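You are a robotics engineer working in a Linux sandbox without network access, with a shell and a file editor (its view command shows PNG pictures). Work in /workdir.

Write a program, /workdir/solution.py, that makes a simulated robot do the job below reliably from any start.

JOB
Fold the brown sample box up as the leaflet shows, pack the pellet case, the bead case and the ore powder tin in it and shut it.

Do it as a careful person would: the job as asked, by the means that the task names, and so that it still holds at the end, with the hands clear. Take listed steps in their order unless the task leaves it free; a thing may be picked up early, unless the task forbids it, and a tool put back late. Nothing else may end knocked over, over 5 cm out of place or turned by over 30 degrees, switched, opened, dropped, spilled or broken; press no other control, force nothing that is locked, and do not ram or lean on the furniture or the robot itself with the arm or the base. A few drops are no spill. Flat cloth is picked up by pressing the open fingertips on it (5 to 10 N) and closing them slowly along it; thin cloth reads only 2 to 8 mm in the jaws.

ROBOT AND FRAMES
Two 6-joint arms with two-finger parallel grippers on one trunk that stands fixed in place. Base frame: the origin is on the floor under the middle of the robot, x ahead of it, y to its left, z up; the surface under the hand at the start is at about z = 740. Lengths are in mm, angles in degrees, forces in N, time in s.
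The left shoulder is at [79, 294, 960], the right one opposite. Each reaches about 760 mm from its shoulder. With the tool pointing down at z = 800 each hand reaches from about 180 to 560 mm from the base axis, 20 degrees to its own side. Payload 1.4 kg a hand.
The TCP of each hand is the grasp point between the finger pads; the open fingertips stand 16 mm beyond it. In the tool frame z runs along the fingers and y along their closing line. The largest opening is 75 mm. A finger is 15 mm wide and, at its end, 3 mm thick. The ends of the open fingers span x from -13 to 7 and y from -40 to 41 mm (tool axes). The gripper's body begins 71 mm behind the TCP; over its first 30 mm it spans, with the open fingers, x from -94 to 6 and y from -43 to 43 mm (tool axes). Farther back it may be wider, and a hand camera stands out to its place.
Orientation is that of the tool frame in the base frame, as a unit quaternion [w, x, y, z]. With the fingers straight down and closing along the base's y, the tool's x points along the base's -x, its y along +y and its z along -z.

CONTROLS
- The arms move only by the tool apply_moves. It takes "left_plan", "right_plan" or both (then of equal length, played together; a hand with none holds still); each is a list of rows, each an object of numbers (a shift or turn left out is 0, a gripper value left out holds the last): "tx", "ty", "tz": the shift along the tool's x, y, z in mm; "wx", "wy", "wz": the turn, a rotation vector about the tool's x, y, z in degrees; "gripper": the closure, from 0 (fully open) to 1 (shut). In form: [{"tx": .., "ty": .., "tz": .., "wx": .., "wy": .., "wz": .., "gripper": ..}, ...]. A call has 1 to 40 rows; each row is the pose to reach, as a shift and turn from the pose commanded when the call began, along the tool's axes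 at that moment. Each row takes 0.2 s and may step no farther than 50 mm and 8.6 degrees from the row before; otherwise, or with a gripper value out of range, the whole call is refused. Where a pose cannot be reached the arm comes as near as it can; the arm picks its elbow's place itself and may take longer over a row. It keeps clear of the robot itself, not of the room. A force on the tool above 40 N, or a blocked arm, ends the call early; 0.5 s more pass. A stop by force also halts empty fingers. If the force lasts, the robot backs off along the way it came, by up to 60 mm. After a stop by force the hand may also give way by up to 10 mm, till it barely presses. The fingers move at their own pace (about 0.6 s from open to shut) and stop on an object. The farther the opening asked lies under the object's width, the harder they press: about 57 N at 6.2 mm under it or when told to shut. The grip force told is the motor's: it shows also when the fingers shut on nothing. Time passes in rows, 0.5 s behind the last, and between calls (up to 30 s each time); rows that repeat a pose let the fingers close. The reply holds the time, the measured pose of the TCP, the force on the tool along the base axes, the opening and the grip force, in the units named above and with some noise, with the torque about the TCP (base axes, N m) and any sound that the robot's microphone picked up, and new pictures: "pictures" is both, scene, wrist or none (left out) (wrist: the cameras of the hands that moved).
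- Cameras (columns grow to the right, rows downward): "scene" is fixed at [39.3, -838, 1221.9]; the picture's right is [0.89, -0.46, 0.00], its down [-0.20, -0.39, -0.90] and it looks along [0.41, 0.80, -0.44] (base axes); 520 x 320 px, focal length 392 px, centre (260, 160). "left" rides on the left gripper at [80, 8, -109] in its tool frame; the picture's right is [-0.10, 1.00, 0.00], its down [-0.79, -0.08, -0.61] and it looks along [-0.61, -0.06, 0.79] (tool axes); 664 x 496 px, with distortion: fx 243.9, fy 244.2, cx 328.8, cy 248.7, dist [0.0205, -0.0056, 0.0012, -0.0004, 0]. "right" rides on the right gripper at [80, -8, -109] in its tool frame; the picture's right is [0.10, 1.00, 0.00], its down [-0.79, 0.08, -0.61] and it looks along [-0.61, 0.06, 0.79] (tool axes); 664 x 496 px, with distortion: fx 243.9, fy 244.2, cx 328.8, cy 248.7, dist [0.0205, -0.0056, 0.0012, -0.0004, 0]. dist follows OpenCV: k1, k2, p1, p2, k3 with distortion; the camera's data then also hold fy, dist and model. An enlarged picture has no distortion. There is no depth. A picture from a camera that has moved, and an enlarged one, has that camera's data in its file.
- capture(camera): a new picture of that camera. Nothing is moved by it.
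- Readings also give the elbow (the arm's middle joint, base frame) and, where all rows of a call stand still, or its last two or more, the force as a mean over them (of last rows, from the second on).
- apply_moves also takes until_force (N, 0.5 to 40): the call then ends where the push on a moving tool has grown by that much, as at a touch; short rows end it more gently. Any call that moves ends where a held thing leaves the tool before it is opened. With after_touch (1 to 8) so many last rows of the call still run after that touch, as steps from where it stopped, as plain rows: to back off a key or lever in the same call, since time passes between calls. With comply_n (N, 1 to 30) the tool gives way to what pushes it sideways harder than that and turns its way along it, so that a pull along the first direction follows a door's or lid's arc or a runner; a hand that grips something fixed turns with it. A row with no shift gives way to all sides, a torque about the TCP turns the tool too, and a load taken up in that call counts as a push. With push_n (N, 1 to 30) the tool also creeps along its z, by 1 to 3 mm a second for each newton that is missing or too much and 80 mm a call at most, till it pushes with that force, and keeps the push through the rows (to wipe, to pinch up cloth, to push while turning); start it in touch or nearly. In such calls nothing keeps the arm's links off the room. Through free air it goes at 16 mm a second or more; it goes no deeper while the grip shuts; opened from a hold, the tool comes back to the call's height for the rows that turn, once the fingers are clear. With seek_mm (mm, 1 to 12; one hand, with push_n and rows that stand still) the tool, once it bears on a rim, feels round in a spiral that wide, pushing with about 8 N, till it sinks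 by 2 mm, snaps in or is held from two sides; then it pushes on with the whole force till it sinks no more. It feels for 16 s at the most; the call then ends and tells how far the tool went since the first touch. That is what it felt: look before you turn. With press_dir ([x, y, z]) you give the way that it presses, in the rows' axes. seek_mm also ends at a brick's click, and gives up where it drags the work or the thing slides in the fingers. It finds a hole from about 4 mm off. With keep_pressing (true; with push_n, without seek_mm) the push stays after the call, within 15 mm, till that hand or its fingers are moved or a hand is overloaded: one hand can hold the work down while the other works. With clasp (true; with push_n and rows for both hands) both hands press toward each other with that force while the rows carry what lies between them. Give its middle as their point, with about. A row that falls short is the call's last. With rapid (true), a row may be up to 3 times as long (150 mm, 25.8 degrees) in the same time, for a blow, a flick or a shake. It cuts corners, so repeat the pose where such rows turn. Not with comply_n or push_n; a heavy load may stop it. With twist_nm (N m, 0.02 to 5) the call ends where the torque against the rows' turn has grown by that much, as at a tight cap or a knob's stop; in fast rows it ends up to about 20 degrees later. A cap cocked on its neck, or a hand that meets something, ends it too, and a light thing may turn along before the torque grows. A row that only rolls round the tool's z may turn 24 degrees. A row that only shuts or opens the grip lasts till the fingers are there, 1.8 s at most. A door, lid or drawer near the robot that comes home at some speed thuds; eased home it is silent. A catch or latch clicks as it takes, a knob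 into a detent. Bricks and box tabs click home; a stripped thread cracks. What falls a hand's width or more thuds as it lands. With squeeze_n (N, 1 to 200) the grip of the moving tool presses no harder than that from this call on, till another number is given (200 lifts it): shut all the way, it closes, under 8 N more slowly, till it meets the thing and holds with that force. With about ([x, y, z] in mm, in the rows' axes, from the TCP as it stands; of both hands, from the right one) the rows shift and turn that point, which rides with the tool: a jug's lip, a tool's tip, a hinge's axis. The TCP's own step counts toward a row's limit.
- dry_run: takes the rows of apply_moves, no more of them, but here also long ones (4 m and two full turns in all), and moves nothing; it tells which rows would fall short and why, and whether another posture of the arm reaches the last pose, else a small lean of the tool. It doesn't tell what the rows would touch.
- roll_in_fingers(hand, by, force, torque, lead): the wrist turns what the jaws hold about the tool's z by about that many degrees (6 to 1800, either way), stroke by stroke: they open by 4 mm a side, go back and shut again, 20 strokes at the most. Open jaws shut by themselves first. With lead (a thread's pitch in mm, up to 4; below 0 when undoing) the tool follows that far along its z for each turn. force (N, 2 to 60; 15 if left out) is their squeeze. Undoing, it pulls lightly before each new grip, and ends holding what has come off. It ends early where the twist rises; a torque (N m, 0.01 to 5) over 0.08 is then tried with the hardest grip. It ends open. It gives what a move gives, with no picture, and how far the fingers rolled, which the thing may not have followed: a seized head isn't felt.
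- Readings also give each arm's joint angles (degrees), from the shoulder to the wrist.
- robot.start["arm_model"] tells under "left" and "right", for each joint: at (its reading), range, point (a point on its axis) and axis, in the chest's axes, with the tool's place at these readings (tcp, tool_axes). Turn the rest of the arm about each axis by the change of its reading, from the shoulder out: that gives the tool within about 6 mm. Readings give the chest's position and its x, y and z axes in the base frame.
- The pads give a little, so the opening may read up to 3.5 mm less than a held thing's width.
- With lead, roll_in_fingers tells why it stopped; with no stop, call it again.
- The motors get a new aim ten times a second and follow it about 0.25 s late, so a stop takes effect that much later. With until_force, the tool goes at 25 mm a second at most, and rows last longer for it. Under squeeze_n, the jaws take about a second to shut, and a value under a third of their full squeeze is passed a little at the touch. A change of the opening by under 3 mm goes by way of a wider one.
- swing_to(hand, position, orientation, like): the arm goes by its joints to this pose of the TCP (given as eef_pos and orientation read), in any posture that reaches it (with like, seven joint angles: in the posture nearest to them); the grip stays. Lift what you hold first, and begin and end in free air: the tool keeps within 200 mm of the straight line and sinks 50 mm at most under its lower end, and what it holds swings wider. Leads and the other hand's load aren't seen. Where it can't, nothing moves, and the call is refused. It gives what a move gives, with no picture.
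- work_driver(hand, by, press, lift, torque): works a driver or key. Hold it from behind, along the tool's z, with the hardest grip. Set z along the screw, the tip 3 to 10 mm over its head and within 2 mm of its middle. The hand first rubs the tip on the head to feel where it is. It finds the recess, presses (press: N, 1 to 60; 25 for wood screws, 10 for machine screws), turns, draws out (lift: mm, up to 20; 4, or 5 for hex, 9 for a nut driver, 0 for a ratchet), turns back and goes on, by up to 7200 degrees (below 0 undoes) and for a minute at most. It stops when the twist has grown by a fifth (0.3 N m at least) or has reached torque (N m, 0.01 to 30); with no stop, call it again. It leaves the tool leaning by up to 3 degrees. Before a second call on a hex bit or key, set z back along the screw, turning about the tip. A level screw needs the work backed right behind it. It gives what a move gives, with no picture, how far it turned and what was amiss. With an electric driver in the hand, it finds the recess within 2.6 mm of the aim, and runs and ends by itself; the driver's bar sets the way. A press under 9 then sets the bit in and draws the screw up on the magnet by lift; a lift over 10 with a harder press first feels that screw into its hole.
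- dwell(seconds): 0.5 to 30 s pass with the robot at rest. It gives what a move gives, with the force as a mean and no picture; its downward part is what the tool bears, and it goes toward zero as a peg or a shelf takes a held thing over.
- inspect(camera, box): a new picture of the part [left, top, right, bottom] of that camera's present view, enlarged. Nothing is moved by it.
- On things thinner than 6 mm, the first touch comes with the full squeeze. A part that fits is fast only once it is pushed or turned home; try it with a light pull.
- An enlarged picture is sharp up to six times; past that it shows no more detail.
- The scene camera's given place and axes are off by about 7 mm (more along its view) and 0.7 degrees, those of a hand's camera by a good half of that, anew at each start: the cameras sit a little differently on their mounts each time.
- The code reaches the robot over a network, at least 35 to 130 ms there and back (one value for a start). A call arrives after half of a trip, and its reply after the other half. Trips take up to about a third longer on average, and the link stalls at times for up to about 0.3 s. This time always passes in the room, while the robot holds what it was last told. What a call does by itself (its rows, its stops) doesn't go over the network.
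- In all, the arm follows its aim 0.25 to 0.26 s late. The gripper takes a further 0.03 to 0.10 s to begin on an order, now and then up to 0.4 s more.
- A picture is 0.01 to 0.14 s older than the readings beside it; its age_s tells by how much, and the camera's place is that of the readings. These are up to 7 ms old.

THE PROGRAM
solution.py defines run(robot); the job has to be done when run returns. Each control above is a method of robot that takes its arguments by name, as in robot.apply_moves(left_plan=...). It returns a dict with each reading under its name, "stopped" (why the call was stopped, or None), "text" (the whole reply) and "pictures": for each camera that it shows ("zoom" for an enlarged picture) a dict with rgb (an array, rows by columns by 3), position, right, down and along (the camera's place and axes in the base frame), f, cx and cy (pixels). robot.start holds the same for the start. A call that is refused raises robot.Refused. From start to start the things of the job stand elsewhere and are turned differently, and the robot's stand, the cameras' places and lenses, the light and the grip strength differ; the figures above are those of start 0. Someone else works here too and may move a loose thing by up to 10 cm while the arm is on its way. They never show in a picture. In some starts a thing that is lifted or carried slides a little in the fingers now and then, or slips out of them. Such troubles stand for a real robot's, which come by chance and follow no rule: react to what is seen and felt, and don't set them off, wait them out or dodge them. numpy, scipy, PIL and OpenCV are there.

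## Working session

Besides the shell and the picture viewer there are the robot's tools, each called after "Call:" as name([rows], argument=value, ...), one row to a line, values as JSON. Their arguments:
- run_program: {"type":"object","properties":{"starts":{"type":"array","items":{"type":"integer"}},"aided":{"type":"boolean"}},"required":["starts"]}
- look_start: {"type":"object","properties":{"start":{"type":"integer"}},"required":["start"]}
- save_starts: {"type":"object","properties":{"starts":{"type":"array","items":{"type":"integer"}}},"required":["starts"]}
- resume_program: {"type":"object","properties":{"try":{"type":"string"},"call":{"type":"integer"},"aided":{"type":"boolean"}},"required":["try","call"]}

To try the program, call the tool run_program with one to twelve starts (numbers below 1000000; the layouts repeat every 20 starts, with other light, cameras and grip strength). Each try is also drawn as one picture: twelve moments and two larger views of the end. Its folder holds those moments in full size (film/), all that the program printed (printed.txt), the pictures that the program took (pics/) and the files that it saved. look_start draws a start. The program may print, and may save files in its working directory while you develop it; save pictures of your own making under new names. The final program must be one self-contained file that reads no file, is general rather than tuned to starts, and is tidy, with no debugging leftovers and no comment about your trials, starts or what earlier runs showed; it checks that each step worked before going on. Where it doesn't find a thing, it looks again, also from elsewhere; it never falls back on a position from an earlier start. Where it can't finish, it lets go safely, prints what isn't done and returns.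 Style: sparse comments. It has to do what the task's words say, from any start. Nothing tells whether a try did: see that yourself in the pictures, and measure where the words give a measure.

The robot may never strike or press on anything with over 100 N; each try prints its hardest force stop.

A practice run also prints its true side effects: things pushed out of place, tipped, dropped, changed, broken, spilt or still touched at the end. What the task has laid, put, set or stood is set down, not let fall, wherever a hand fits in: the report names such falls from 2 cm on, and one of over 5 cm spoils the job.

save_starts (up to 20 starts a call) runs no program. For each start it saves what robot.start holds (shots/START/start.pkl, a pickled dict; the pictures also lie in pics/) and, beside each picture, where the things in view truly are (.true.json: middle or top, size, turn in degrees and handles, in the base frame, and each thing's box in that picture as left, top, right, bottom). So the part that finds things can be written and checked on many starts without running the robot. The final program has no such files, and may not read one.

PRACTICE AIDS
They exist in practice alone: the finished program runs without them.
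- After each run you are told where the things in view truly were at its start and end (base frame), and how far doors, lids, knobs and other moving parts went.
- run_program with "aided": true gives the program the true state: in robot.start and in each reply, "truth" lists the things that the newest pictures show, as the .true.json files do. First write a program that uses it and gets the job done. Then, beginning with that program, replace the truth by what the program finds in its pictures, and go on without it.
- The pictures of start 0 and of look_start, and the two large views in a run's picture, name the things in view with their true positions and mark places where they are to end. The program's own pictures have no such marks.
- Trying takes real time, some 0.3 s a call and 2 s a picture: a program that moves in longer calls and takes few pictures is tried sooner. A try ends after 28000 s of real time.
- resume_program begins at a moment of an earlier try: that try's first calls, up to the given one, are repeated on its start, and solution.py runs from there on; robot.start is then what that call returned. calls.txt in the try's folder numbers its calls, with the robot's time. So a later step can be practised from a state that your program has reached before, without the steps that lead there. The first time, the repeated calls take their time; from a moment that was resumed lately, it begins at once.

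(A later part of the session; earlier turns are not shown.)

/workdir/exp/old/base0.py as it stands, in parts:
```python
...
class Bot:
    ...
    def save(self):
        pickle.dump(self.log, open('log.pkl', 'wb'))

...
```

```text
truly, at the end (base frame, mm): brown sample box middle [379.0, -95.0, 741.0], turned 179.0 degrees; brown sample box wall top middle [381.0, -9.0, 795.0], turned to 81.2 degrees (shut 90.0, open 0.0); brown sample box right front ear middle [326.0, -8.0, 768.0], turned to 89.6 degrees (shut 90.0, open 0.0); brown sample box front wall middle [381.0, -6.0, 768.0], turned to 89.5 degrees (shut 90.0, open 0.0); brown sample box inner wall middle [380.0, -13.0, 769.0], turned to 98.0 degrees (shut 90.0, open 0.0); brown sample box lid flap middle [380.0, -18.0, 767.0], turned to 85.8 degrees (shut 90.0, open 0.0); brown sample box back wall middle [377.0, -185.0, 768.0], turned to 87.7 degrees (shut 90.0, open 0.0); brown sample box right back ear middle [322.0, -180.0, 768.0], turned to 89.5 degrees (shut 90.0, open 0.0); brown sample box lid middle [379.0, -102.0, 792.0], turned to 94.0 degrees (shut 90.0, open 0.0); brown sample box right side middle [295.0, -93.0, 768.0], turned to 90.5 degrees (shut 90.0, open 0.0); brown sample box right lid wing middle [300.0, -98.0, 771.0], turned to 92.4 degrees (shut 90.0, open 0.0); brown sample box left side middle [462.0, -97.0, 768.0], turned to 90.7 degrees (shut 90.0, open 0.0); clean marker middle [273.0, 500.0, 749.0], turned -90.0 degrees; cloth tray middle [456.0, 479.0, 755.0], turned -90.0 degrees; chute middle [378.0, -723.0, 765.0], turned 90.0 degrees; chute middle [293.0, -723.0, 765.0], turned -90.0 degrees
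truly, parts that move: brown sample box right side turns from 90 (shut) to 0 (open) degrees: -0 at the start, -0 to 130.7 on the way, 90.5 at the end; brown sample box front wall turns from 90 (shut) to 0 (open) degrees: -0 at the start, -0 to 90.5 on the way, 89.5 at the end; brown sample box back wall turns from 90 (shut) to 0 (open) degrees: -0 at the start, -1.1 to 90.5 on the way, 87.7 at the end; brown sample box inner wall turns from 90 (shut) to 0 (open) degrees: -0 at the start, -0 to 110.9 on the way, 98 at the end; brown sample box right front ear turns from 90 (shut) to 0 (open) degrees: -0 at the start, -0 to 148 on the way, 89.6 at the end; brown sample box left side turns from 90 (shut) to 0 (open) degrees: -0 at the start, -0 to 137.1 on the way, 90.7 at the end; brown sample box right back ear turns from 90 (shut) to 0 (open) degrees: 0 at the start, -1.3 to 170.7 on the way, 89.5 at the end; brown sample box wall top turns from 90 (shut) to 0 (open) degrees: -0 at the start, -0.2 to 96.9 on the way, 81.2 at the end
The box is folded, packed and shut.

start 140: the program ran to its end; ended at 790 s after 386 calls; force stops 0; side effects: none; picture: runs/085_start140/film.png
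truly, at the start (base frame, mm): brown sample box middle [387.0, -86.0, 741.0], turned -175.0 degrees; pellet case middle [370.0, 231.0, 749.0], turned 29.0 degrees; brown sample box inside top [387.0, -88.0, 743.0], turned -175.0 degrees; bead case middle [542.0, 243.0, 749.0], turned -145.0 degrees; ore powder tin middle [607.0, 152.0, 749.0], turned -128.0 degrees; brown sample box right front ear middle [266.0, 18.0, 741.0], turned to -0.0 degrees (shut 90.0, open 0.0); brown sample box right side middle [277.0, -96.0, 741.0], turned to -0.0 degrees (shut 90.0, open 0.0); brown sample box front wall middle [376.0, 29.0, 741.0], turned to -0.0 degrees (shut 90.0, open 0.0); brown sample box wall top middle [374.0, 59.0, 741.0], turned to -0.0 degrees (shut 90.0, open 0.0); brown sample box inner wall middle [371.0, 88.0, 741.0], turned to -0.0 degrees (shut 90.0, open 0.0); brown sample box right back ear middle [288.0, -211.0, 741.0], turned to 0.0 degrees (shut 90.0, open 0.0); brown sample box back wall middle [398.0, -201.0, 741.0], turned to -0.0 degrees (shut 90.0, open 0.0); brown sample box left front ear middle [486.0, 39.0, 741.0], turned to -0.0 degrees (shut 90.0, open 0.0); brown sample box left side middle [497.0, -76.0, 741.0], turned to -0.0 degrees (shut 90.0, open 0.0); brown sample box left back ear middle [508.0, -190.0, 741.0], turned to 0.0 degrees (shut 90.0, open 0.0); clean marker middle [273.0, 550.0, 749.0], turned -90.0 degrees
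truly, at the end (base frame, mm): brown sample box middle [390.0, -99.0, 741.0], turned -179.0 degrees; brown sample box wall top middle [389.0, -13.0, 795.0], turned to 80.8 degrees (shut 90.0, open 0.0); brown sample box front wall middle [389.0, -10.0, 768.0], turned to 89.5 degrees (shut 90.0, open 0.0); brown sample box inner wall middle [389.0, -17.0, 769.0], turned to 98.4 degrees (shut 90.0, open 0.0); brown sample box lid flap middle [389.0, -21.0, 768.0], turned to 86.0 degrees (shut 90.0, open 0.0); brown sample box back wall middle [391.0, -189.0, 768.0], turned to 87.7 degrees (shut 90.0, open 0.0); brown sample box lid middle [390.0, -106.0, 792.0], turned to 93.8 degrees (shut 90.0, open 0.0); chute middle [378.0, -673.0, 765.0], turned 90.0 degrees; brown sample box right side middle [306.0, -100.0, 768.0], turned to 90.9 degrees (shut 90.0, open 0.0); brown sample box right lid wing middle [311.0, -104.0, 771.0], turned to 92.2 degrees (shut 90.0, open 0.0); chute middle [293.0, -673.0, 765.0], turned -90.0 degrees; brown sample box left side middle [474.0, -98.0, 768.0], turned to 90.8 degrees (shut 90.0, open 0.0); chute middle [378.0, -721.0, 765.0], turned -90.0 degrees; chute middle [293.0, -721.0, 765.0], turned -90.0 degrees; clean marker middle [273.0, 550.0, 749.0], turned -90.0 degrees; cloth tray middle [456.0, 529.0, 755.0], turned -90.0 degrees
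truly, parts that move: brown sample box right front ear turns from 90 (shut) to 0 (open) degrees: -0 at the start, -0 to 150.1 on the way, 89.6 at the end; brown sample box right side turns from 90 (shut) to 0 (open) degrees: -0 at the start, -0 to 130.8 on the way, 90.9 at the end; brown sample box front wall turns from 90 (shut) to 0 (open) degrees: -0 at the start, -0 to 90.5 on the way, 89.5 at the end; brown sample box wall top turns from 90 (shut) to 0 (open) degrees: -0 at the start, -0.2 to 97.2 on the way, 80.8 at the end; brown sample box inner wall turns from 90 (shut) to 0 (open) degrees: -0 at the start, -0 to 110.7 on the way, 98.4 at the end; brown sample box right back ear turns from 90 (shut) to 0 (open) degrees: 0 at the start, -0.3 to 171.3 on the way, 89.5 at the end; brown sample box back wall turns from 90 (shut) to 0 (open) degrees: -0 at the start, -0.9 to 90.5 on the way, 87.7 at the end; brown sample box left front ear turns from 90 (shut) to 0 (open) degrees: -0 at the start, -1.8 to 153.4 on the way, 89.6 at the end
The box is folded, packed and shut.

start 142: the program ran to its end; ended at 818 s after 417 calls; force stops 0; side effects: none; picture: runs/085_start142/film.png
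truly, at the start (base frame, mm): brown sample box middle [371.0, -190.0, 741.0], turned 174.0 degrees; pellet case middle [437.0, 143.0, 749.0], turned -131.0 degrees; brown sample box inside top [370.0, -192.0, 743.0], turned 174.0 degrees; bead case middle [597.0, 161.0, 749.0], turned -63.0 degrees; ore powder tin middle [486.0, 36.0, 749.0], turned 159.0 degrees; brown sample box right side middle [260.0, -179.0, 741.0], turned to -0.0 degrees (shut 90.0, open 0.0); brown sample box right front ear middle [273.0, -64.0, 741.0], turned to -0.0 degrees (shut 90.0, open 0.0); brown sample box inner wall middle [389.0, -16.0, 741.0], turned to -0.0 degrees (shut 90.0, open 0.0); brown sample box front wall middle [383.0, -75.0, 741.0], turned to -0.0 degrees (shut 90.0, open 0.0); brown sample box wall top middle [386.0, -46.0, 741.0], turned to -0.0 degrees (shut 90.0, open 0.0); brown sample box right back ear middle [249.0, -293.0, 741.0], turned to 0.0 degrees (shut 90.0, open 0.0); brown sample box back wall middle [358.0, -306.0, 741.0], turned to -0.0 degrees (shut 90.0, open 0.0); brown sample box left side middle [481.0, -202.0, 741.0], turned to -0.0 degrees (shut 90.0, open 0.0); brown sample box left front ear middle [492.0, -88.0, 741.0], turned to -0.0 degrees (shut 90.0, open 0.0); sample box leaflet middle [626.0, -180.0, 885.0], turned -90.0 degrees; brown sample box left back ear middle [468.0, -316.0, 741.0], turned to 0.0 degrees (shut 90.0, open 0.0)
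truly, at the end (base frame, mm): brown sample box middle [406.0, -98.0, 741.0], turned 177.0 degrees; brown sample box wall top middle [410.0, -12.0, 795.0], turned to 80.6 degrees (shut 90.0, open 0.0); brown sample box right front ear middle [356.0, -9.0, 768.0], turned to 89.6 degrees (shut 90.0, open 0.0); brown sample box front wall middle [410.0, -9.0, 768.0], turned to 89.5 degrees (shut 90.0, open 0.0); brown sample box inner wall middle [410.0, -16.0, 769.0], turned to 98.5 degrees (shut 90.0, open 0.0); brown sample box lid flap middle [410.0, -20.0, 766.0], turned to 85.9 degrees (shut 90.0, open 0.0); brown sample box back wall middle [401.0, -188.0, 768.0], turned to 88.1 degrees (shut 90.0, open 0.0); brown sample box right back ear middle [347.0, -181.0, 768.0], turned to 89.5 degrees (shut 90.0, open 0.0); brown sample box right side middle [322.0, -93.0, 768.0], turned to 90.7 degrees (shut 90.0, open 0.0); brown sample box right lid wing middle [327.0, -98.0, 771.0], turned to 92.0 degrees (shut 90.0, open 0.0); brown sample box lid middle [405.0, -105.0, 791.0], turned to 94.0 degrees (shut 90.0, open 0.0); brown sample box left side middle [490.0, -102.0, 768.0], turned to 89.6 degrees (shut 90.0, open 0.0); clean marker middle [273.0, 500.0, 749.0], turned -90.0 degrees; cloth tray middle [456.0, 479.0, 755.0], turned -90.0 degrees; chute middle [378.0, -723.0, 765.0], turned 90.0 degrees; sample box leaflet middle [626.0, -180.0, 885.0], turned -90.0 degrees
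truly, parts that move: brown sample box right side turns from 90 (shut) to 0 (open) degrees: -0 at the start, -0 to 131.5 on the way, 90.7 at the end; brown sample box right front ear turns from 90 (shut) to 0 (open) degrees: -0 at the start, -0 to 148.1 on the way, 89.6 at the end; brown sample box inner wall turns from 90 (shut) to 0 (open) degrees: -0 at the start, -0 to 111.2 on the way, 98.5 at the end; brown sample box front wall turns from 90 (shut) to 0 (open) degrees: -0 at the start, -0 to 90.5 on the way, 89.5 at the end; brown sample box wall top turns from 90 (shut) to 0 (open) degrees: -0 at the start, -0.2 to 96.5 on the way, 80.6 at the end; brown sample box right back ear turns from 90 (shut) to 0 (open) degrees: 0 at the start, -1.4 to 170.5 on the way, 89.5 at the end; brown sample box back wall turns from 90 (shut) to 0 (open) degrees: -0 at the start, -1.2 to 90.5 on the way, 88.1 at the end; brown sample box left side turns from 90 (shut) to 0 (open) degrees: -0 at the start, -0 to 137.1 on the way, 89.6 at the end
The box is folded, packed and shut.

start 143: the program ran to its end; ended at 887 s after 454 calls; force stops 0; side effects: none; picture: runs/085_start143/film.png
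truly, at the start (base frame, mm): brown sample box middle [512.0, -112.0, 741.0], turned 178.0 degrees; pellet case middle [517.0, 240.0, 749.0], turned 109.0 degrees; brown sample box inside top [512.0, -113.0, 743.0], turned 178.0 degrees; bead case middle [412.0, 196.0, 749.0], turned 153.0 degrees; ore powder tin middle [668.0, 239.0, 749.0], turned 126.0 degrees; brown sample box right side middle [402.0, -108.0, 741.0], turned to -0.0 degrees (shut 90.0, open 0.0); brown sample box right back ear middle [398.0, -223.0, 741.0], turned to 0.0 degrees (shut 90.0, open 0.0); brown sample box right front ear middle [405.0, 7.0, 741.0], turned to -0.0 degrees (shut 90.0, open 0.0); clean marker middle [373.0, 550.0, 749.0], turned -90.0 degrees; brown sample box back wall middle [508.0, -227.0, 741.0], turned to -0.0 degrees (shut 90.0, open 0.0); brown sample box front wall middle [516.0, 4.0, 741.0], turned to -0.0 degrees (shut 90.0, open 0.0); brown sample box wall top middle [517.0, 34.0, 741.0], turned to -0.0 degrees (shut 90.0, open 0.0); brown sample box right lid wing middle [405.0, -338.0, 741.0], turned to 0.0 degrees (shut 90.0, open 0.0); brown sample box inner wall middle [518.0, 63.0, 741.0], turned to -0.0 degrees (shut 90.0, open 0.0); brown sample box lid middle [505.0, -338.0, 741.0], turned to 0.0 degrees (shut 90.0, open 0.0); brown sample box left side middle [623.0, -115.0, 741.0], turned to -0.0 degrees (shut 90.0, open 0.0)
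truly, at the end (base frame, mm): brown sample box middle [393.0, -86.0, 741.0], turned -179.0 degrees; brown sample box wall top middle [392.0, 0.0, 795.0], turned to 80.8 degrees (shut 90.0, open 0.0); brown sample box front wall middle [392.0, 4.0, 768.0], turned to 89.5 degrees (shut 90.0, open 0.0); brown sample box inner wall middle [392.0, -3.0, 769.0], turned to 98.4 degrees (shut 90.0, open 0.0); brown sample box lid flap middle [392.0, -8.0, 766.0], turned to 85.6 degrees (shut 90.0, open 0.0); brown sample box back wall middle [394.0, -176.0, 768.0], turned to 88.0 degrees (shut 90.0, open 0.0); brown sample box right back ear middle [340.0, -172.0, 767.0], turned to 89.5 degrees (shut 90.0, open 0.0); brown sample box right side middle [309.0, -86.0, 768.0], turned to 91.1 degrees (shut 90.0, open 0.0); brown sample box right lid wing middle [314.0, -91.0, 770.0], turned to 92.5 degrees (shut 90.0, open 0.0); brown sample box lid middle [393.0, -93.0, 791.0], turned to 94.3 degrees (shut 90.0, open 0.0); chute middle [393.0, -673.0, 765.0], turned -90.0 degrees; brown sample box left side middle [477.0, -85.0, 768.0], turned to 89.7 degrees (shut 90.0, open 0.0); chute middle [478.0, -673.0, 765.0], turned 90.0 degrees; chute middle [393.0, -721.0, 765.0], turned -90.0 degrees; clean marker middle [373.0, 550.0, 749.0], turned -90.0 degrees; chute middle [478.0, -721.0, 765.0], turned -90.0 degrees
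truly, parts that move: brown sample box right side turns from 90 (shut) to 0 (open) degrees: -0 at the start, -0 to 126.2 on the way, 91.1 at the end; brown sample box right back ear turns from 90 (shut) to 0 (open) degrees: 0 at the start, -0.2 to 171.6 on the way, 89.5 at the end; brown sample box right front ear turns from 90 (shut) to 0 (open) degrees: -0 at the start, -0 to 149.8 on the way, 89.6 at the end; brown sample box back wall turns from 90 (shut) to 0 (open) degrees: -0 at the start, -1.6 to 90.5 on the way, 88 at the end; brown sample box front wall turns from 90 (shut) to 0 (open) degrees: -0 at the start, -0 to 90.6 on the way, 89.5 at the end; brown sample box wall top turns from 90 (shut) to 0 (open) degrees: -0 at the start, -0.2 to 96.9 on the way, 80.8 at the end; brown sample box right lid wing turns from 90 (shut) to 0 (open) degrees: 0 at the start, 0 to 172 on the way, 92.5 at the end; brown sample box inner wall turns from 90 (shut) to 0 (open) degrees: -0 at the start, -0 to 111.2 on the way, 98.4 at the end
The box is folded, packed and shut.

start 145: the program ran to its end; ended at 912 s after 468 calls; force stops 0; side effects: none; picture: runs/085_start145/film.png
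truly, at the start (base frame, mm): brown sample box middle [477.0, -184.0, 741.0], turned 172.0 degrees; pellet case middle [463.0, 121.0, 749.0], turned -35.0 degrees; brown sample box inside top [477.0, -185.0, 743.0], turned 172.0 degrees; bead case middle [695.0, 146.0, 749.0], turned -158.0 degrees; ore powder tin middle [605.0, 78.0, 749.0], turned -90.0 degrees; brown sample box right side middle [368.0, -169.0, 741.0], turned to -0.0 degrees (shut 90.0, open 0.0); brown sample box right front ear middle [384.0, -55.0, 741.0], turned to -0.0 degrees (shut 90.0, open 0.0); brown sample box right back ear middle [352.0, -283.0, 741.0], turned to 0.0 degrees (shut 90.0, open 0.0); brown sample box inner wall middle [501.0, -10.0, 741.0], turned to -0.0 degrees (shut 90.0, open 0.0); brown sample box wall top middle [497.0, -39.0, 741.0], turned to -0.0 degrees (shut 90.0, open 0.0); brown sample box front wall middle [493.0, -69.0, 741.0], turned to -0.0 degrees (shut 90.0, open 0.0); brown sample box back wall middle [461.0, -298.0, 741.0], turned to -0.0 degrees (shut 90.0, open 0.0); brown sample box right lid wing middle [347.0, -398.0, 741.0], turned to 0.0 degrees (shut 90.0, open 0.0); clean marker middle [373.0, 500.0, 749.0], turned -90.0 degrees; brown sample box left side middle [587.0, -199.0, 741.0], turned to -0.0 degrees (shut 90.0, open 0.0); brown sample box lid middle [446.0, -408.0, 741.0], turned to 0.0 degrees (shut 90.0, open 0.0)
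truly, at the end (base frame, mm): brown sample box middle [396.0, -102.0, 741.0], turned 179.0 degrees; brown sample box wall top middle [397.0, -16.0, 795.0], turned to 79.7 degrees (shut 90.0, open 0.0); brown sample box right front ear middle [342.0, -15.0, 768.0], turned to 89.6 degrees (shut 90.0, open 0.0); brown sample box front wall middle [397.0, -12.0, 768.0], turned to 89.6 degrees (shut 90.0, open 0.0); brown sample box inner wall middle [397.0, -19.0, 770.0], turned to 99.4 degrees (shut 90.0, open 0.0); brown sample box lid flap middle [397.0, -24.0, 767.0], turned to 85.9 degrees (shut 90.0, open 0.0); brown sample box right back ear middle [340.0, -187.0, 768.0], turned to 89.5 degrees (shut 90.0, open 0.0); brown sample box back wall middle [394.0, -192.0, 768.0], turned to 88.0 degrees (shut 90.0, open 0.0); brown sample box right side middle [312.0, -100.0, 768.0], turned to 90.9 degrees (shut 90.0, open 0.0); brown sample box lid middle [395.0, -108.0, 792.0], turned to 94.0 degrees (shut 90.0, open 0.0); brown sample box right lid wing middle [317.0, -105.0, 771.0], turned to 91.9 degrees (shut 90.0, open 0.0); brown sample box left side middle [479.0, -103.0, 768.0], turned to 90.6 degrees (shut 90.0, open 0.0); clean marker middle [373.0, 500.0, 749.0], turned -90.0 degrees; chute middle [393.0, -723.0, 765.0], turned -90.0 degrees; chute middle [478.0, -723.0, 765.0], turned 90.0 degrees; chute middle [393.0, -771.0, 765.0], turned -90.0 degrees
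truly, parts that move: brown sample box right side turns from 90 (shut) to 0 (open) degrees: -0 at the start, -0 to 126.7 on the way, 90.9 at the end; brown sample box right front ear turns from 90 (shut) to 0 (open) degrees: -0 at the start, -0 to 148.6 on the way, 89.6 at the end; brown sample box right back ear turns from 90 (shut) to 0 (open) degrees: 0 at the start, -0.2 to 170.3 on the way, 89.5 at the end; brown sample box inner wall turns from 90 (shut) to 0 (open) degrees: -0 at the start, -0 to 110.8 on the way, 99.4 at the end; brown sample box wall top turns from 90 (shut) to 0 (open) degrees: -0 at the start, -0.2 to 96.9 on the way, 79.7 at the end; brown sample box front wall turns from 90 (shut) to 0 (open) degrees: -0 at the start, -0 to 90.5 on the way, 89.6 at the end; brown sample box back wall turns from 90 (shut) to 0 (open) degrees: -0 at the start, -1.3 to 90.5 on the way, 88 at the end; brown sample box right lid wing turns from 90 (shut) to 0 (open) degrees: 0 at the start, 0 to 172 on the way, 91.9 at the end
While packing the cases: the left hand does not hold the bead case.
The box is folded, packed and shut.

start 146: the program ran to its end; ended at 946 s after 464 calls; force stops 0; side effects: none; picture: runs/085_start146/film.png
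truly, at the start (base frame, mm): brown sample box middle [279.0, -68.0, 741.0], turned -175.0 degrees; pellet case middle [395.0, 170.0, 749.0], turned -29.0 degrees; brown sample box inside top [279.0, -69.0, 743.0], turned -175.0 degrees; bead case middle [547.0, 154.0, 749.0], turned -131.0 degrees; ore powder tin middle [256.0, 234.0, 749.0], turned -133.0 degrees; brown sample box right side middle [168.0, -78.0, 741.0], turned to -0.0 degrees (shut 90.0, open 0.0); brown sample box front wall middle [268.0, 48.0, 741.0], turned to -0.0 degrees (shut 90.0, open 0.0); brown sample box left side middle [389.0, -58.0, 741.0], turned to -0.0 degrees (shut 90.0, open 0.0); brown sample box back wall middle [289.0, -183.0, 741.0], turned to -0.0 degrees (shut 90.0, open 0.0); brown sample box wall top middle [265.0, 77.0, 741.0], turned to -0.0 degrees (shut 90.0, open 0.0); brown sample box right front ear middle [158.0, 37.0, 741.0], turned to -0.0 degrees (shut 90.0, open 0.0); brown sample box right back ear middle [179.0, -192.0, 741.0], turned to 0.0 degrees (shut 90.0, open 0.0); brown sample box left front ear middle [378.0, 57.0, 741.0], turned to -0.0 degrees (shut 90.0, open 0.0); brown sample box inner wall middle [263.0, 107.0, 741.0], turned to -0.0 degrees (shut 90.0, open 0.0); brown sample box left back ear middle [399.0, -172.0, 741.0], turned to 0.0 degrees (shut 90.0, open 0.0); brown sample box lid middle [299.0, -293.0, 741.0], turned to 0.0 degrees (shut 90.0, open 0.0)
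truly, at the end (base frame, mm): brown sample box middle [389.0, -99.0, 741.0], turned -180.0 degrees; brown sample box wall top middle [389.0, -13.0, 795.0], turned to 79.7 degrees (shut 90.0, open 0.0); brown sample box front wall middle [389.0, -10.0, 768.0], turned to 89.6 degrees (shut 90.0, open 0.0); brown sample box right front ear middle [334.0, -14.0, 768.0], turned to 89.6 degrees (shut 90.0, open 0.0); brown sample box inner wall middle [389.0, -17.0, 770.0], turned to 99.4 degrees (shut 90.0, open 0.0); brown sample box lid flap middle [389.0, -22.0, 766.0], turned to 85.7 degrees (shut 90.0, open 0.0); brown sample box back wall middle [390.0, -189.0, 768.0], turned to 88.0 degrees (shut 90.0, open 0.0); brown sample box right back ear middle [336.0, -186.0, 768.0], turned to 89.5 degrees (shut 90.0, open 0.0); brown sample box lid middle [390.0, -106.0, 791.0], turned to 94.2 degrees (shut 90.0, open 0.0); chute middle [328.0, -673.0, 765.0], turned 90.0 degrees; brown sample box right side middle [306.0, -100.0, 768.0], turned to 90.7 degrees (shut 90.0, open 0.0); brown sample box right lid wing middle [311.0, -104.0, 770.0], turned to 93.2 degrees (shut 90.0, open 0.0); chute middle [243.0, -673.0, 765.0], turned -90.0 degrees; brown sample box left side middle [473.0, -99.0, 768.0], turned to 90.9 degrees (shut 90.0, open 0.0); chute middle [328.0, -721.0, 765.0], turned -90.0 degrees; chute middle [243.0, -721.0, 765.0], turned -90.0 degrees
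truly, parts that move: brown sample box right side turns from 90 (shut) to 0 (open) degrees: -0 at the start, -0 to 128.4 on the way, 90.7 at the end; brown sample box front wall turns from 90 (shut) to 0 (open) degrees: -0 at the start, -0 to 90.5 on the way, 89.6 at the end; brown sample box left side turns from 90 (shut) to 0 (open) degrees: -0 at the start, -0 to 137.3 on the way, 90.9 at the end; brown sample box back wall turns from 90 (shut) to 0 (open) degrees: -0 at the start, -0.8 to 90.5 on the way, 88 at the end; brown sample box wall top turns from 90 (shut) to 0 (open) degrees: -0 at the start, -0.2 to 96.1 on the way, 79.7 at the end; brown sample box right front ear turns from 90 (shut) to 0 (open) degrees: -0 at the start, -0 to 149.1 on the way, 89.6 at the end; brown sample box right back ear turns from 90 (shut) to 0 (open) degrees: 0 at the start, -0.9 to 171.2 on the way, 89.5 at the end; brown sample box left front ear turns from 90 (shut) to 0 (open) degrees: -0 at the start, -2 to 154.1 on the way, 89.6 at the end
While packing the cases: the left hand does not hold the pellet case.
The box is folded, packed and shut.

start 151: the program ran to its end; ended at 851 s after 444 calls; force stops 0; side effects: none; picture: runs/085_start151/film.png
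truly, at the start (base frame, mm): brown sample box middle [459.0, -218.0, 741.0], turned 171.0 degrees; pellet case middle [523.0, 84.0, 749.0], turned 148.0 degrees; brown sample box inside top [458.0, -220.0, 743.0], turned 171.0 degrees; bead case middle [426.0, 79.0, 749.0], turned 69.0 degrees; ore powder tin middle [346.0, 37.0, 749.0], turned -6.0 degrees; brown sample box right back ear middle [332.0, -316.0, 741.0], turned to 0.0 degrees (shut 90.0, open 0.0); brown sample box right side middle [349.0, -202.0, 741.0], turned to -0.0 degrees (shut 90.0, open 0.0); brown sample box back wall middle [441.0, -333.0, 741.0], turned to -0.0 degrees (shut 90.0, open 0.0); brown sample box right lid wing middle [325.0, -431.0, 741.0], turned to 0.0 degrees (shut 90.0, open 0.0); brown sample box right front ear middle [367.0, -88.0, 741.0], turned to -0.0 degrees (shut 90.0, open 0.0); brown sample box lid middle [425.0, -442.0, 741.0], turned to -0.0 degrees (shut 90.0, open 0.0); brown sample box inner wall middle [485.0, -45.0, 741.0], turned to -0.0 degrees (shut 90.0, open 0.0); brown sample box front wall middle [476.0, -104.0, 741.0], turned to -0.0 degrees (shut 90.0, open 0.0); brown sample box wall top middle [480.0, -74.0, 741.0], turned to -0.0 degrees (shut 90.0, open 0.0); brown sample box left back ear middle [551.0, -349.0, 741.0], turned to 0.0 degrees (shut 90.0, open 0.0); brown sample box left side middle [568.0, -235.0, 741.0], turned to -0.0 degrees (shut 90.0, open 0.0)
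truly, at the end (base frame, mm): brown sample box middle [419.0, -90.0, 741.0], turned 179.0 degrees; brown sample box wall top middle [420.0, -4.0, 795.0], turned to 78.9 degrees (shut 90.0, open 0.0); brown sample box right front ear middle [366.0, -3.0, 768.0], turned to 89.6 degrees (shut 90.0, open 0.0); brown sample box front wall middle [420.0, 0.0, 768.0], turned to 89.6 degrees (shut 90.0, open 0.0); brown sample box inner wall middle [420.0, -7.0, 770.0], turned to 100.2 degrees (shut 90.0, open 0.0); brown sample box lid flap middle [420.0, -12.0, 767.0], turned to 85.9 degrees (shut 90.0, open 0.0); brown sample box back wall middle [417.0, -180.0, 768.0], turned to 88.0 degrees (shut 90.0, open 0.0); brown sample box right back ear middle [363.0, -175.0, 768.0], turned to 89.5 degrees (shut 90.0, open 0.0); brown sample box right side middle [335.0, -88.0, 768.0], turned to 90.8 degrees (shut 90.0, open 0.0); brown sample box right lid wing middle [340.0, -92.0, 771.0], turned to 91.3 degrees (shut 90.0, open 0.0); brown sample box lid middle [419.0, -96.0, 792.0], turned to 94.0 degrees (shut 90.0, open 0.0); brown sample box left side middle [502.0, -91.0, 768.0], turned to 91.0 degrees (shut 90.0, open 0.0); cloth tray middle [556.0, 429.0, 755.0], turned -90.0 degrees; sample box leaflet middle [716.0, -304.0, 885.0], turned -90.0 degrees; chute middle [393.0, -773.0, 765.0], turned -90.0 degrees; chute middle [478.0, -773.0, 765.0], turned 90.0 degrees
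truly, parts that move: brown sample box right back ear turns from 90 (shut) to 0 (open) degrees: 0 at the start, -0.1 to 170.1 on the way, 89.5 at the end; brown sample box right side turns from 90 (shut) to 0 (open) degrees: -0 at the start, -0 to 127.8 on the way, 90.8 at the end; brown sample box back wall turns from 90 (shut) to 0 (open) degrees: -0 at the start, -1 to 90.5 on the way, 88 at the end; brown sample box right lid wing turns from 90 (shut) to 0 (open) degrees: 0 at the start, 0 to 172 on the way, 91.3 at the end; brown sample box right front ear turns from 90 (shut) to 0 (open) degrees: -0 at the start, -0 to 149.1 on the way, 89.6 at the end; brown sample box lid turns from 90 (shut) to 0 (open) degrees: -0 at the start, -1.5 to 94.2 on the way, 94 at the end; brown sample box inner wall turns from 90 (shut) to 0 (open) degrees: -0 at the start, -0 to 111.1 on the way, 100.2 at the end; brown sample box front wall turns from 90 (shut) to 0 (open) degrees: -0 at the start, -0 to 90.6 on the way, 89.6 at the end
The box is folded, packed and shut.
```

```bash
cd /workdir && md5sum solution.py && wc -l solution.py && ls runs | tail -15 && ls runs/085_start128 && ls runs/085_start128/pics | tail -8
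```

```text
7fd1c3dc3ce0d76d1a0f336614d9f8d6  solution.py
1715 solution.py
084_start127
084_start130
084_start133
085_start128
085_start135
085_start137
085_start138
085_start139
085_start140
085_start142
085_start143
085_start145
085_start146
085_start148
085_start151
calls.txt
film
film.png
pics
printed.txt
solution.py
474_left.json
474_left.png
476_left.json
476_left.png
495_left.json
495_left.png
498_right.json
498_right.png
```

View /workdir/runs/085_start128/film.png

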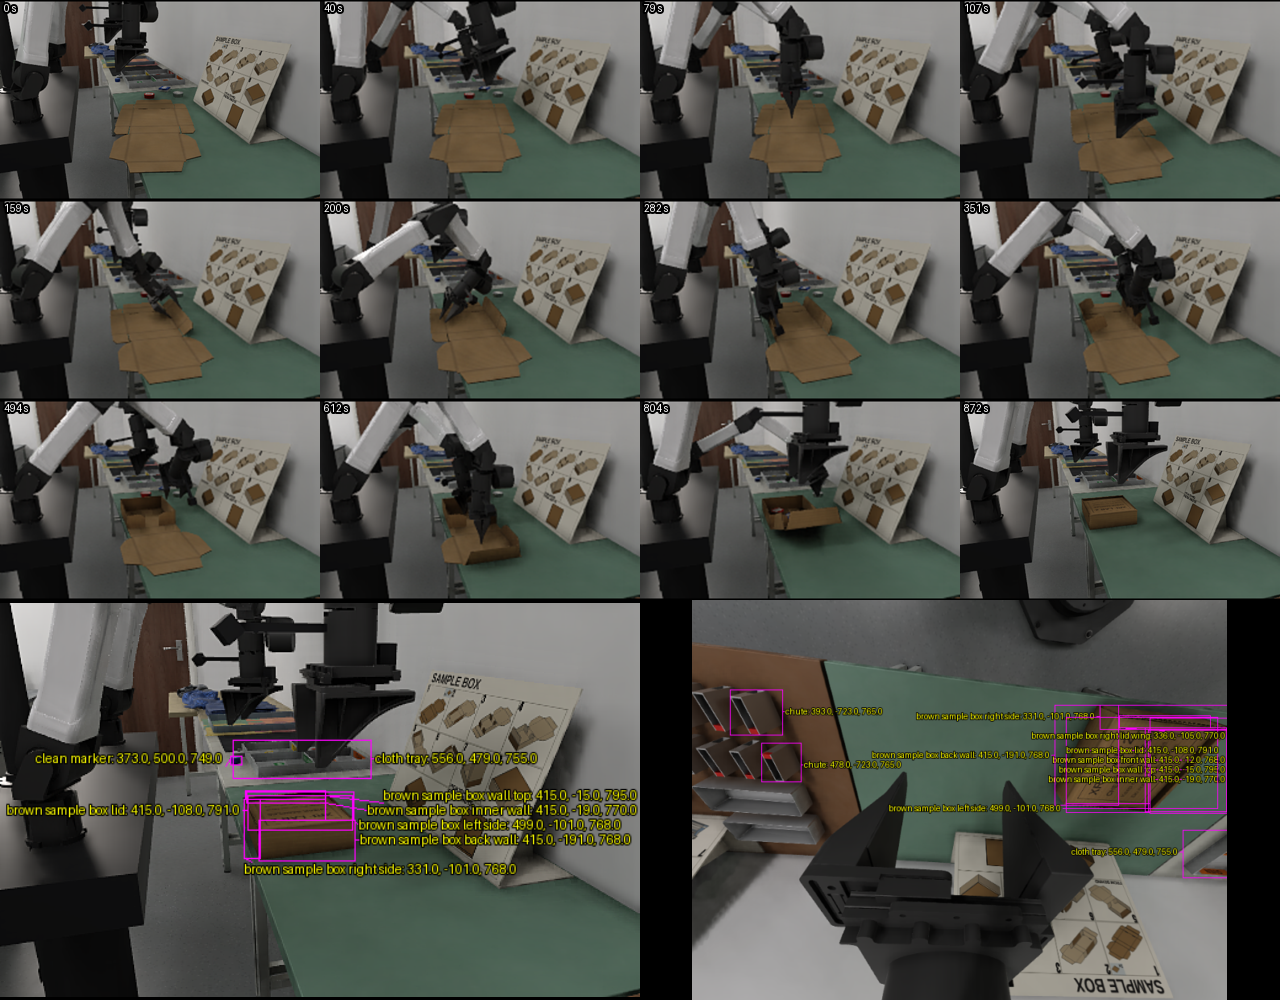

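```bash
cd /workdir && for d in runs/085_start*; do echo $d $(md5sum < $d/solution.py | cut -c1-8) $(ls $d/pics/*.png | tail -6 | xargs -n1 basename | tr '\n' ' '); done; ls runs/085_start128/film; cat runs/085_start128/printed.txt
```

```text
runs/085_start128 7fd1c3dc 462_left.png 471_left.png 474_left.png 476_left.png 495_left.png 498_right.png
runs/085_start135 7fd1c3dc 414_left.png 422_left.png 425_left.png 427_left.png 447_left.png 450_right.png
runs/085_start137 7fd1c3dc 449_left.png 457_left.png 460_left.png 462_left.png 481_left.png 484_right.png
runs/085_start138 7fd1c3dc 422_left.png 430_left.png 433_left.png 435_left.png 454_left.png 457_right.png
runs/085_start139 7fd1c3dc 483_left.png 492_left.png 495_left.png 497_left.png 516_left.png 519_right.png
runs/085_start140 7fd1c3dc 397_left.png 405_left.png 408_left.png 411_left.png 430_left.png 433_right.png
runs/085_start142 7fd1c3dc 430_left.png 439_left.png 442_left.png 444_left.png 463_left.png 466_right.png
runs/085_start143 7fd1c3dc 468_left.png 476_left.png 479_left.png 481_left.png 500_left.png 503_right.png
runs/085_start145 7fd1c3dc 482_left.png 490_left.png 493_left.png 495_left.png 514_left.png 517_right.png
runs/085_start146 7fd1c3dc 479_left.png 488_left.png 491_left.png 493_left.png 512_left.png 515_right.png
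runs/085_start148 7fd1c3dc 439_left.png 448_left.png 451_left.png 453_left.png 472_left.png 475_right.png
runs/085_start151 7fd1c3dc 458_left.png 466_left.png 469_left.png 471_left.png 490_left.png 493_right.png
00_0s.png
01_40s.png
02_79s.png
03_107s.png
04_159s.png
05_200s.png
06_282s.png
07_351s.png
08_494s.png
09_612s.png
10_804s.png
11_872s.png
While making room: the left hand does not hold the pellet case.
The box is folded, packed and shut.
```

```bash
cd /workdir && python3 - <<'E'
import glob
from PIL import Image, ImageDraw
for name,k in (('/tmp/final_inside.png',-4),('/tmp/final_shut.png',-2)):
    M=Image.new('RGB',(4*480,3*360))
    for i,d in enumerate(sorted(glob.glob('runs/085_start*'))):
        p=sorted(glob.glob(d+'/pics/*.png'))[k]
        im=Image.open(p).convert('RGB').crop((132,40,532,340)).resize((480,360))
        ImageDraw.Draw(im).text((5,5),d[-3:]+' '+p.split('/')[-1],fill='yellow')
        M.paste(im,((i%4)*480,(i//4)*360))
    M.save(name)
E
```

```text
(no output)
```

View /tmp/final_inside.png

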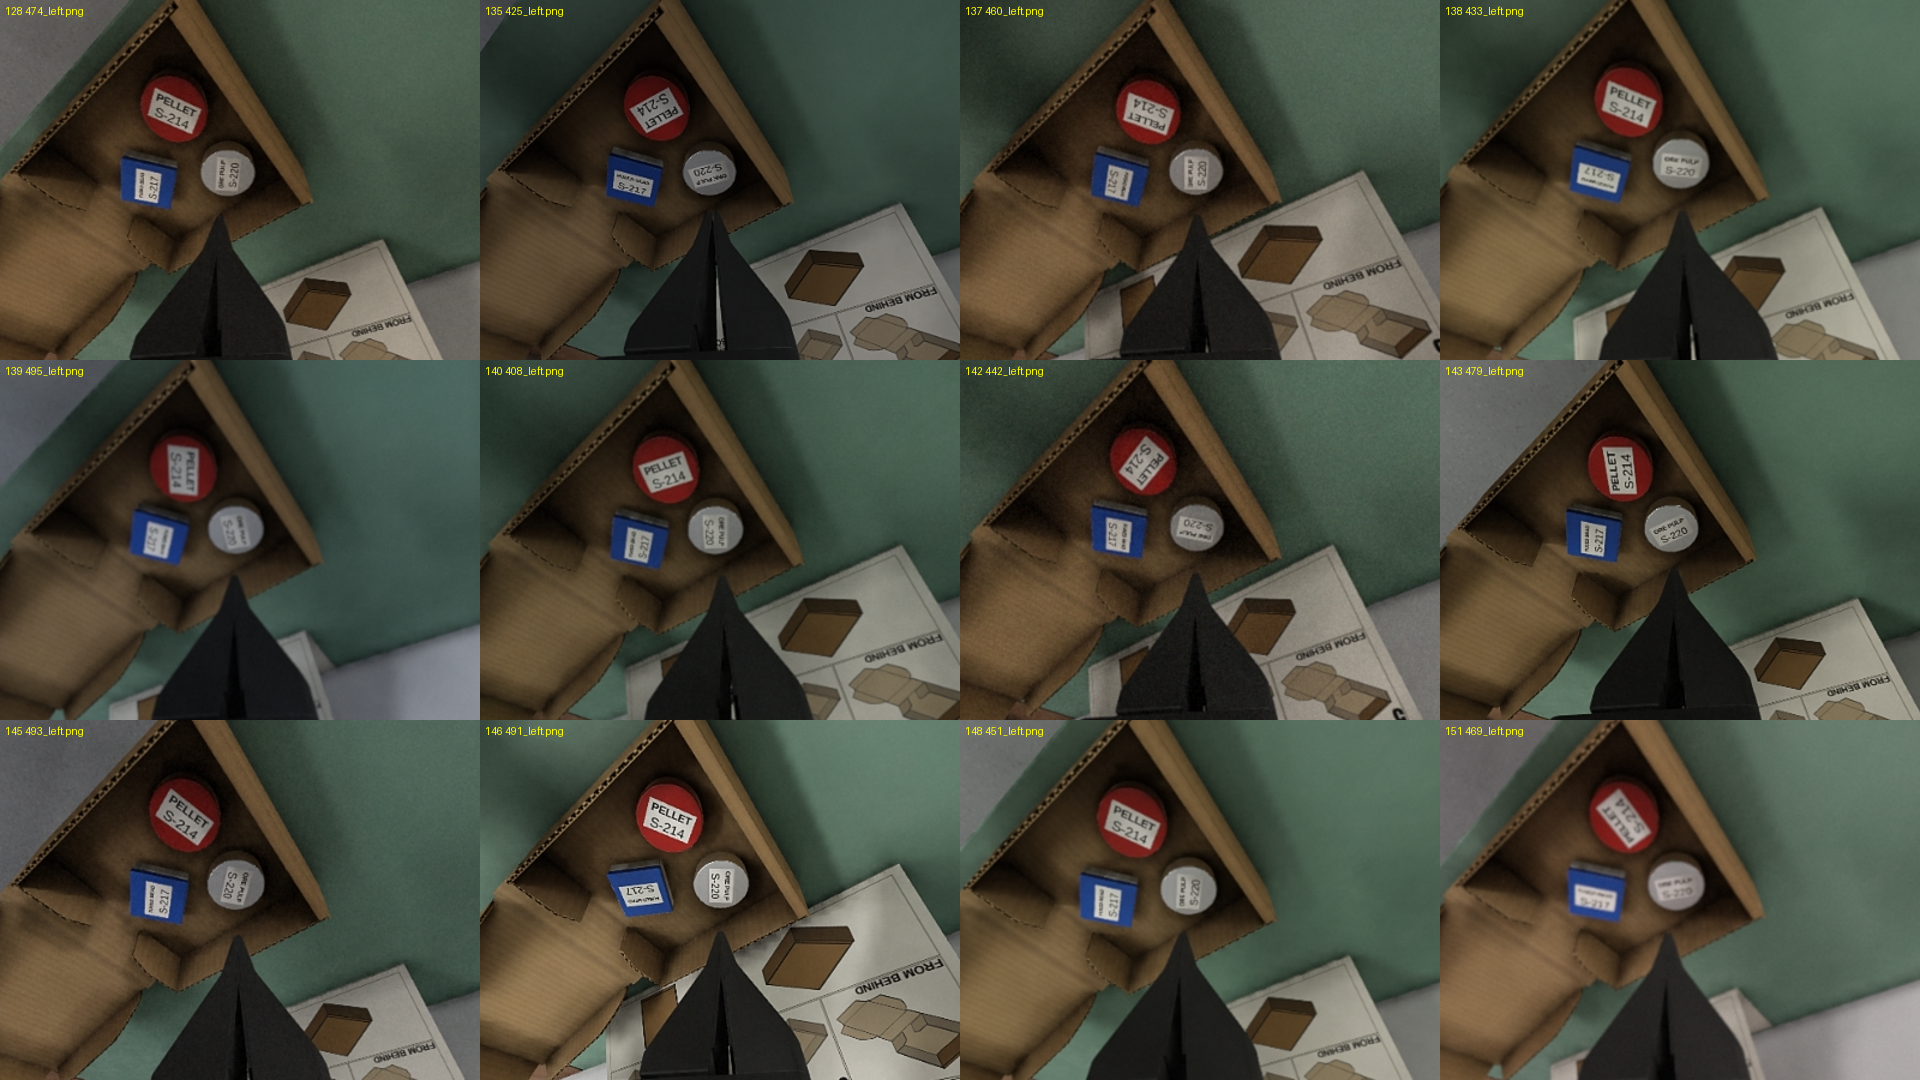

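View /tmp/final_shut.png

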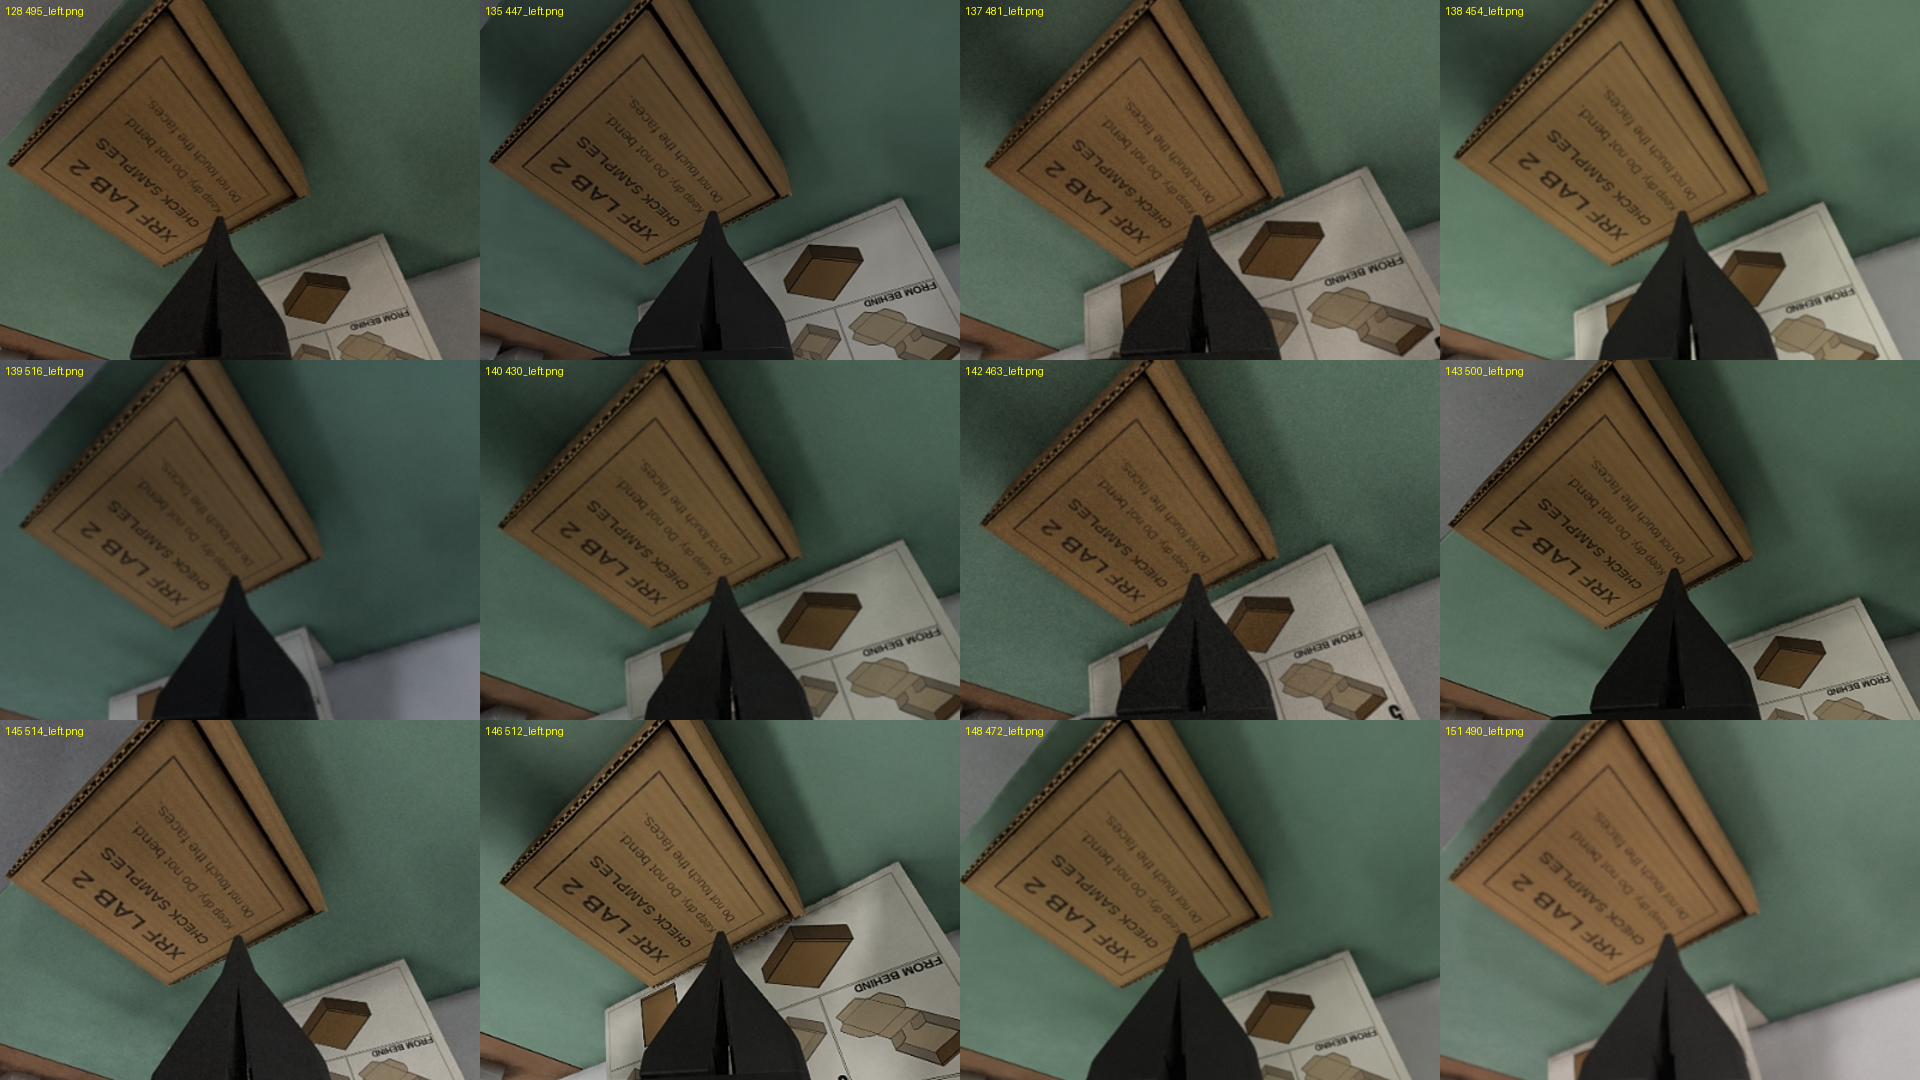

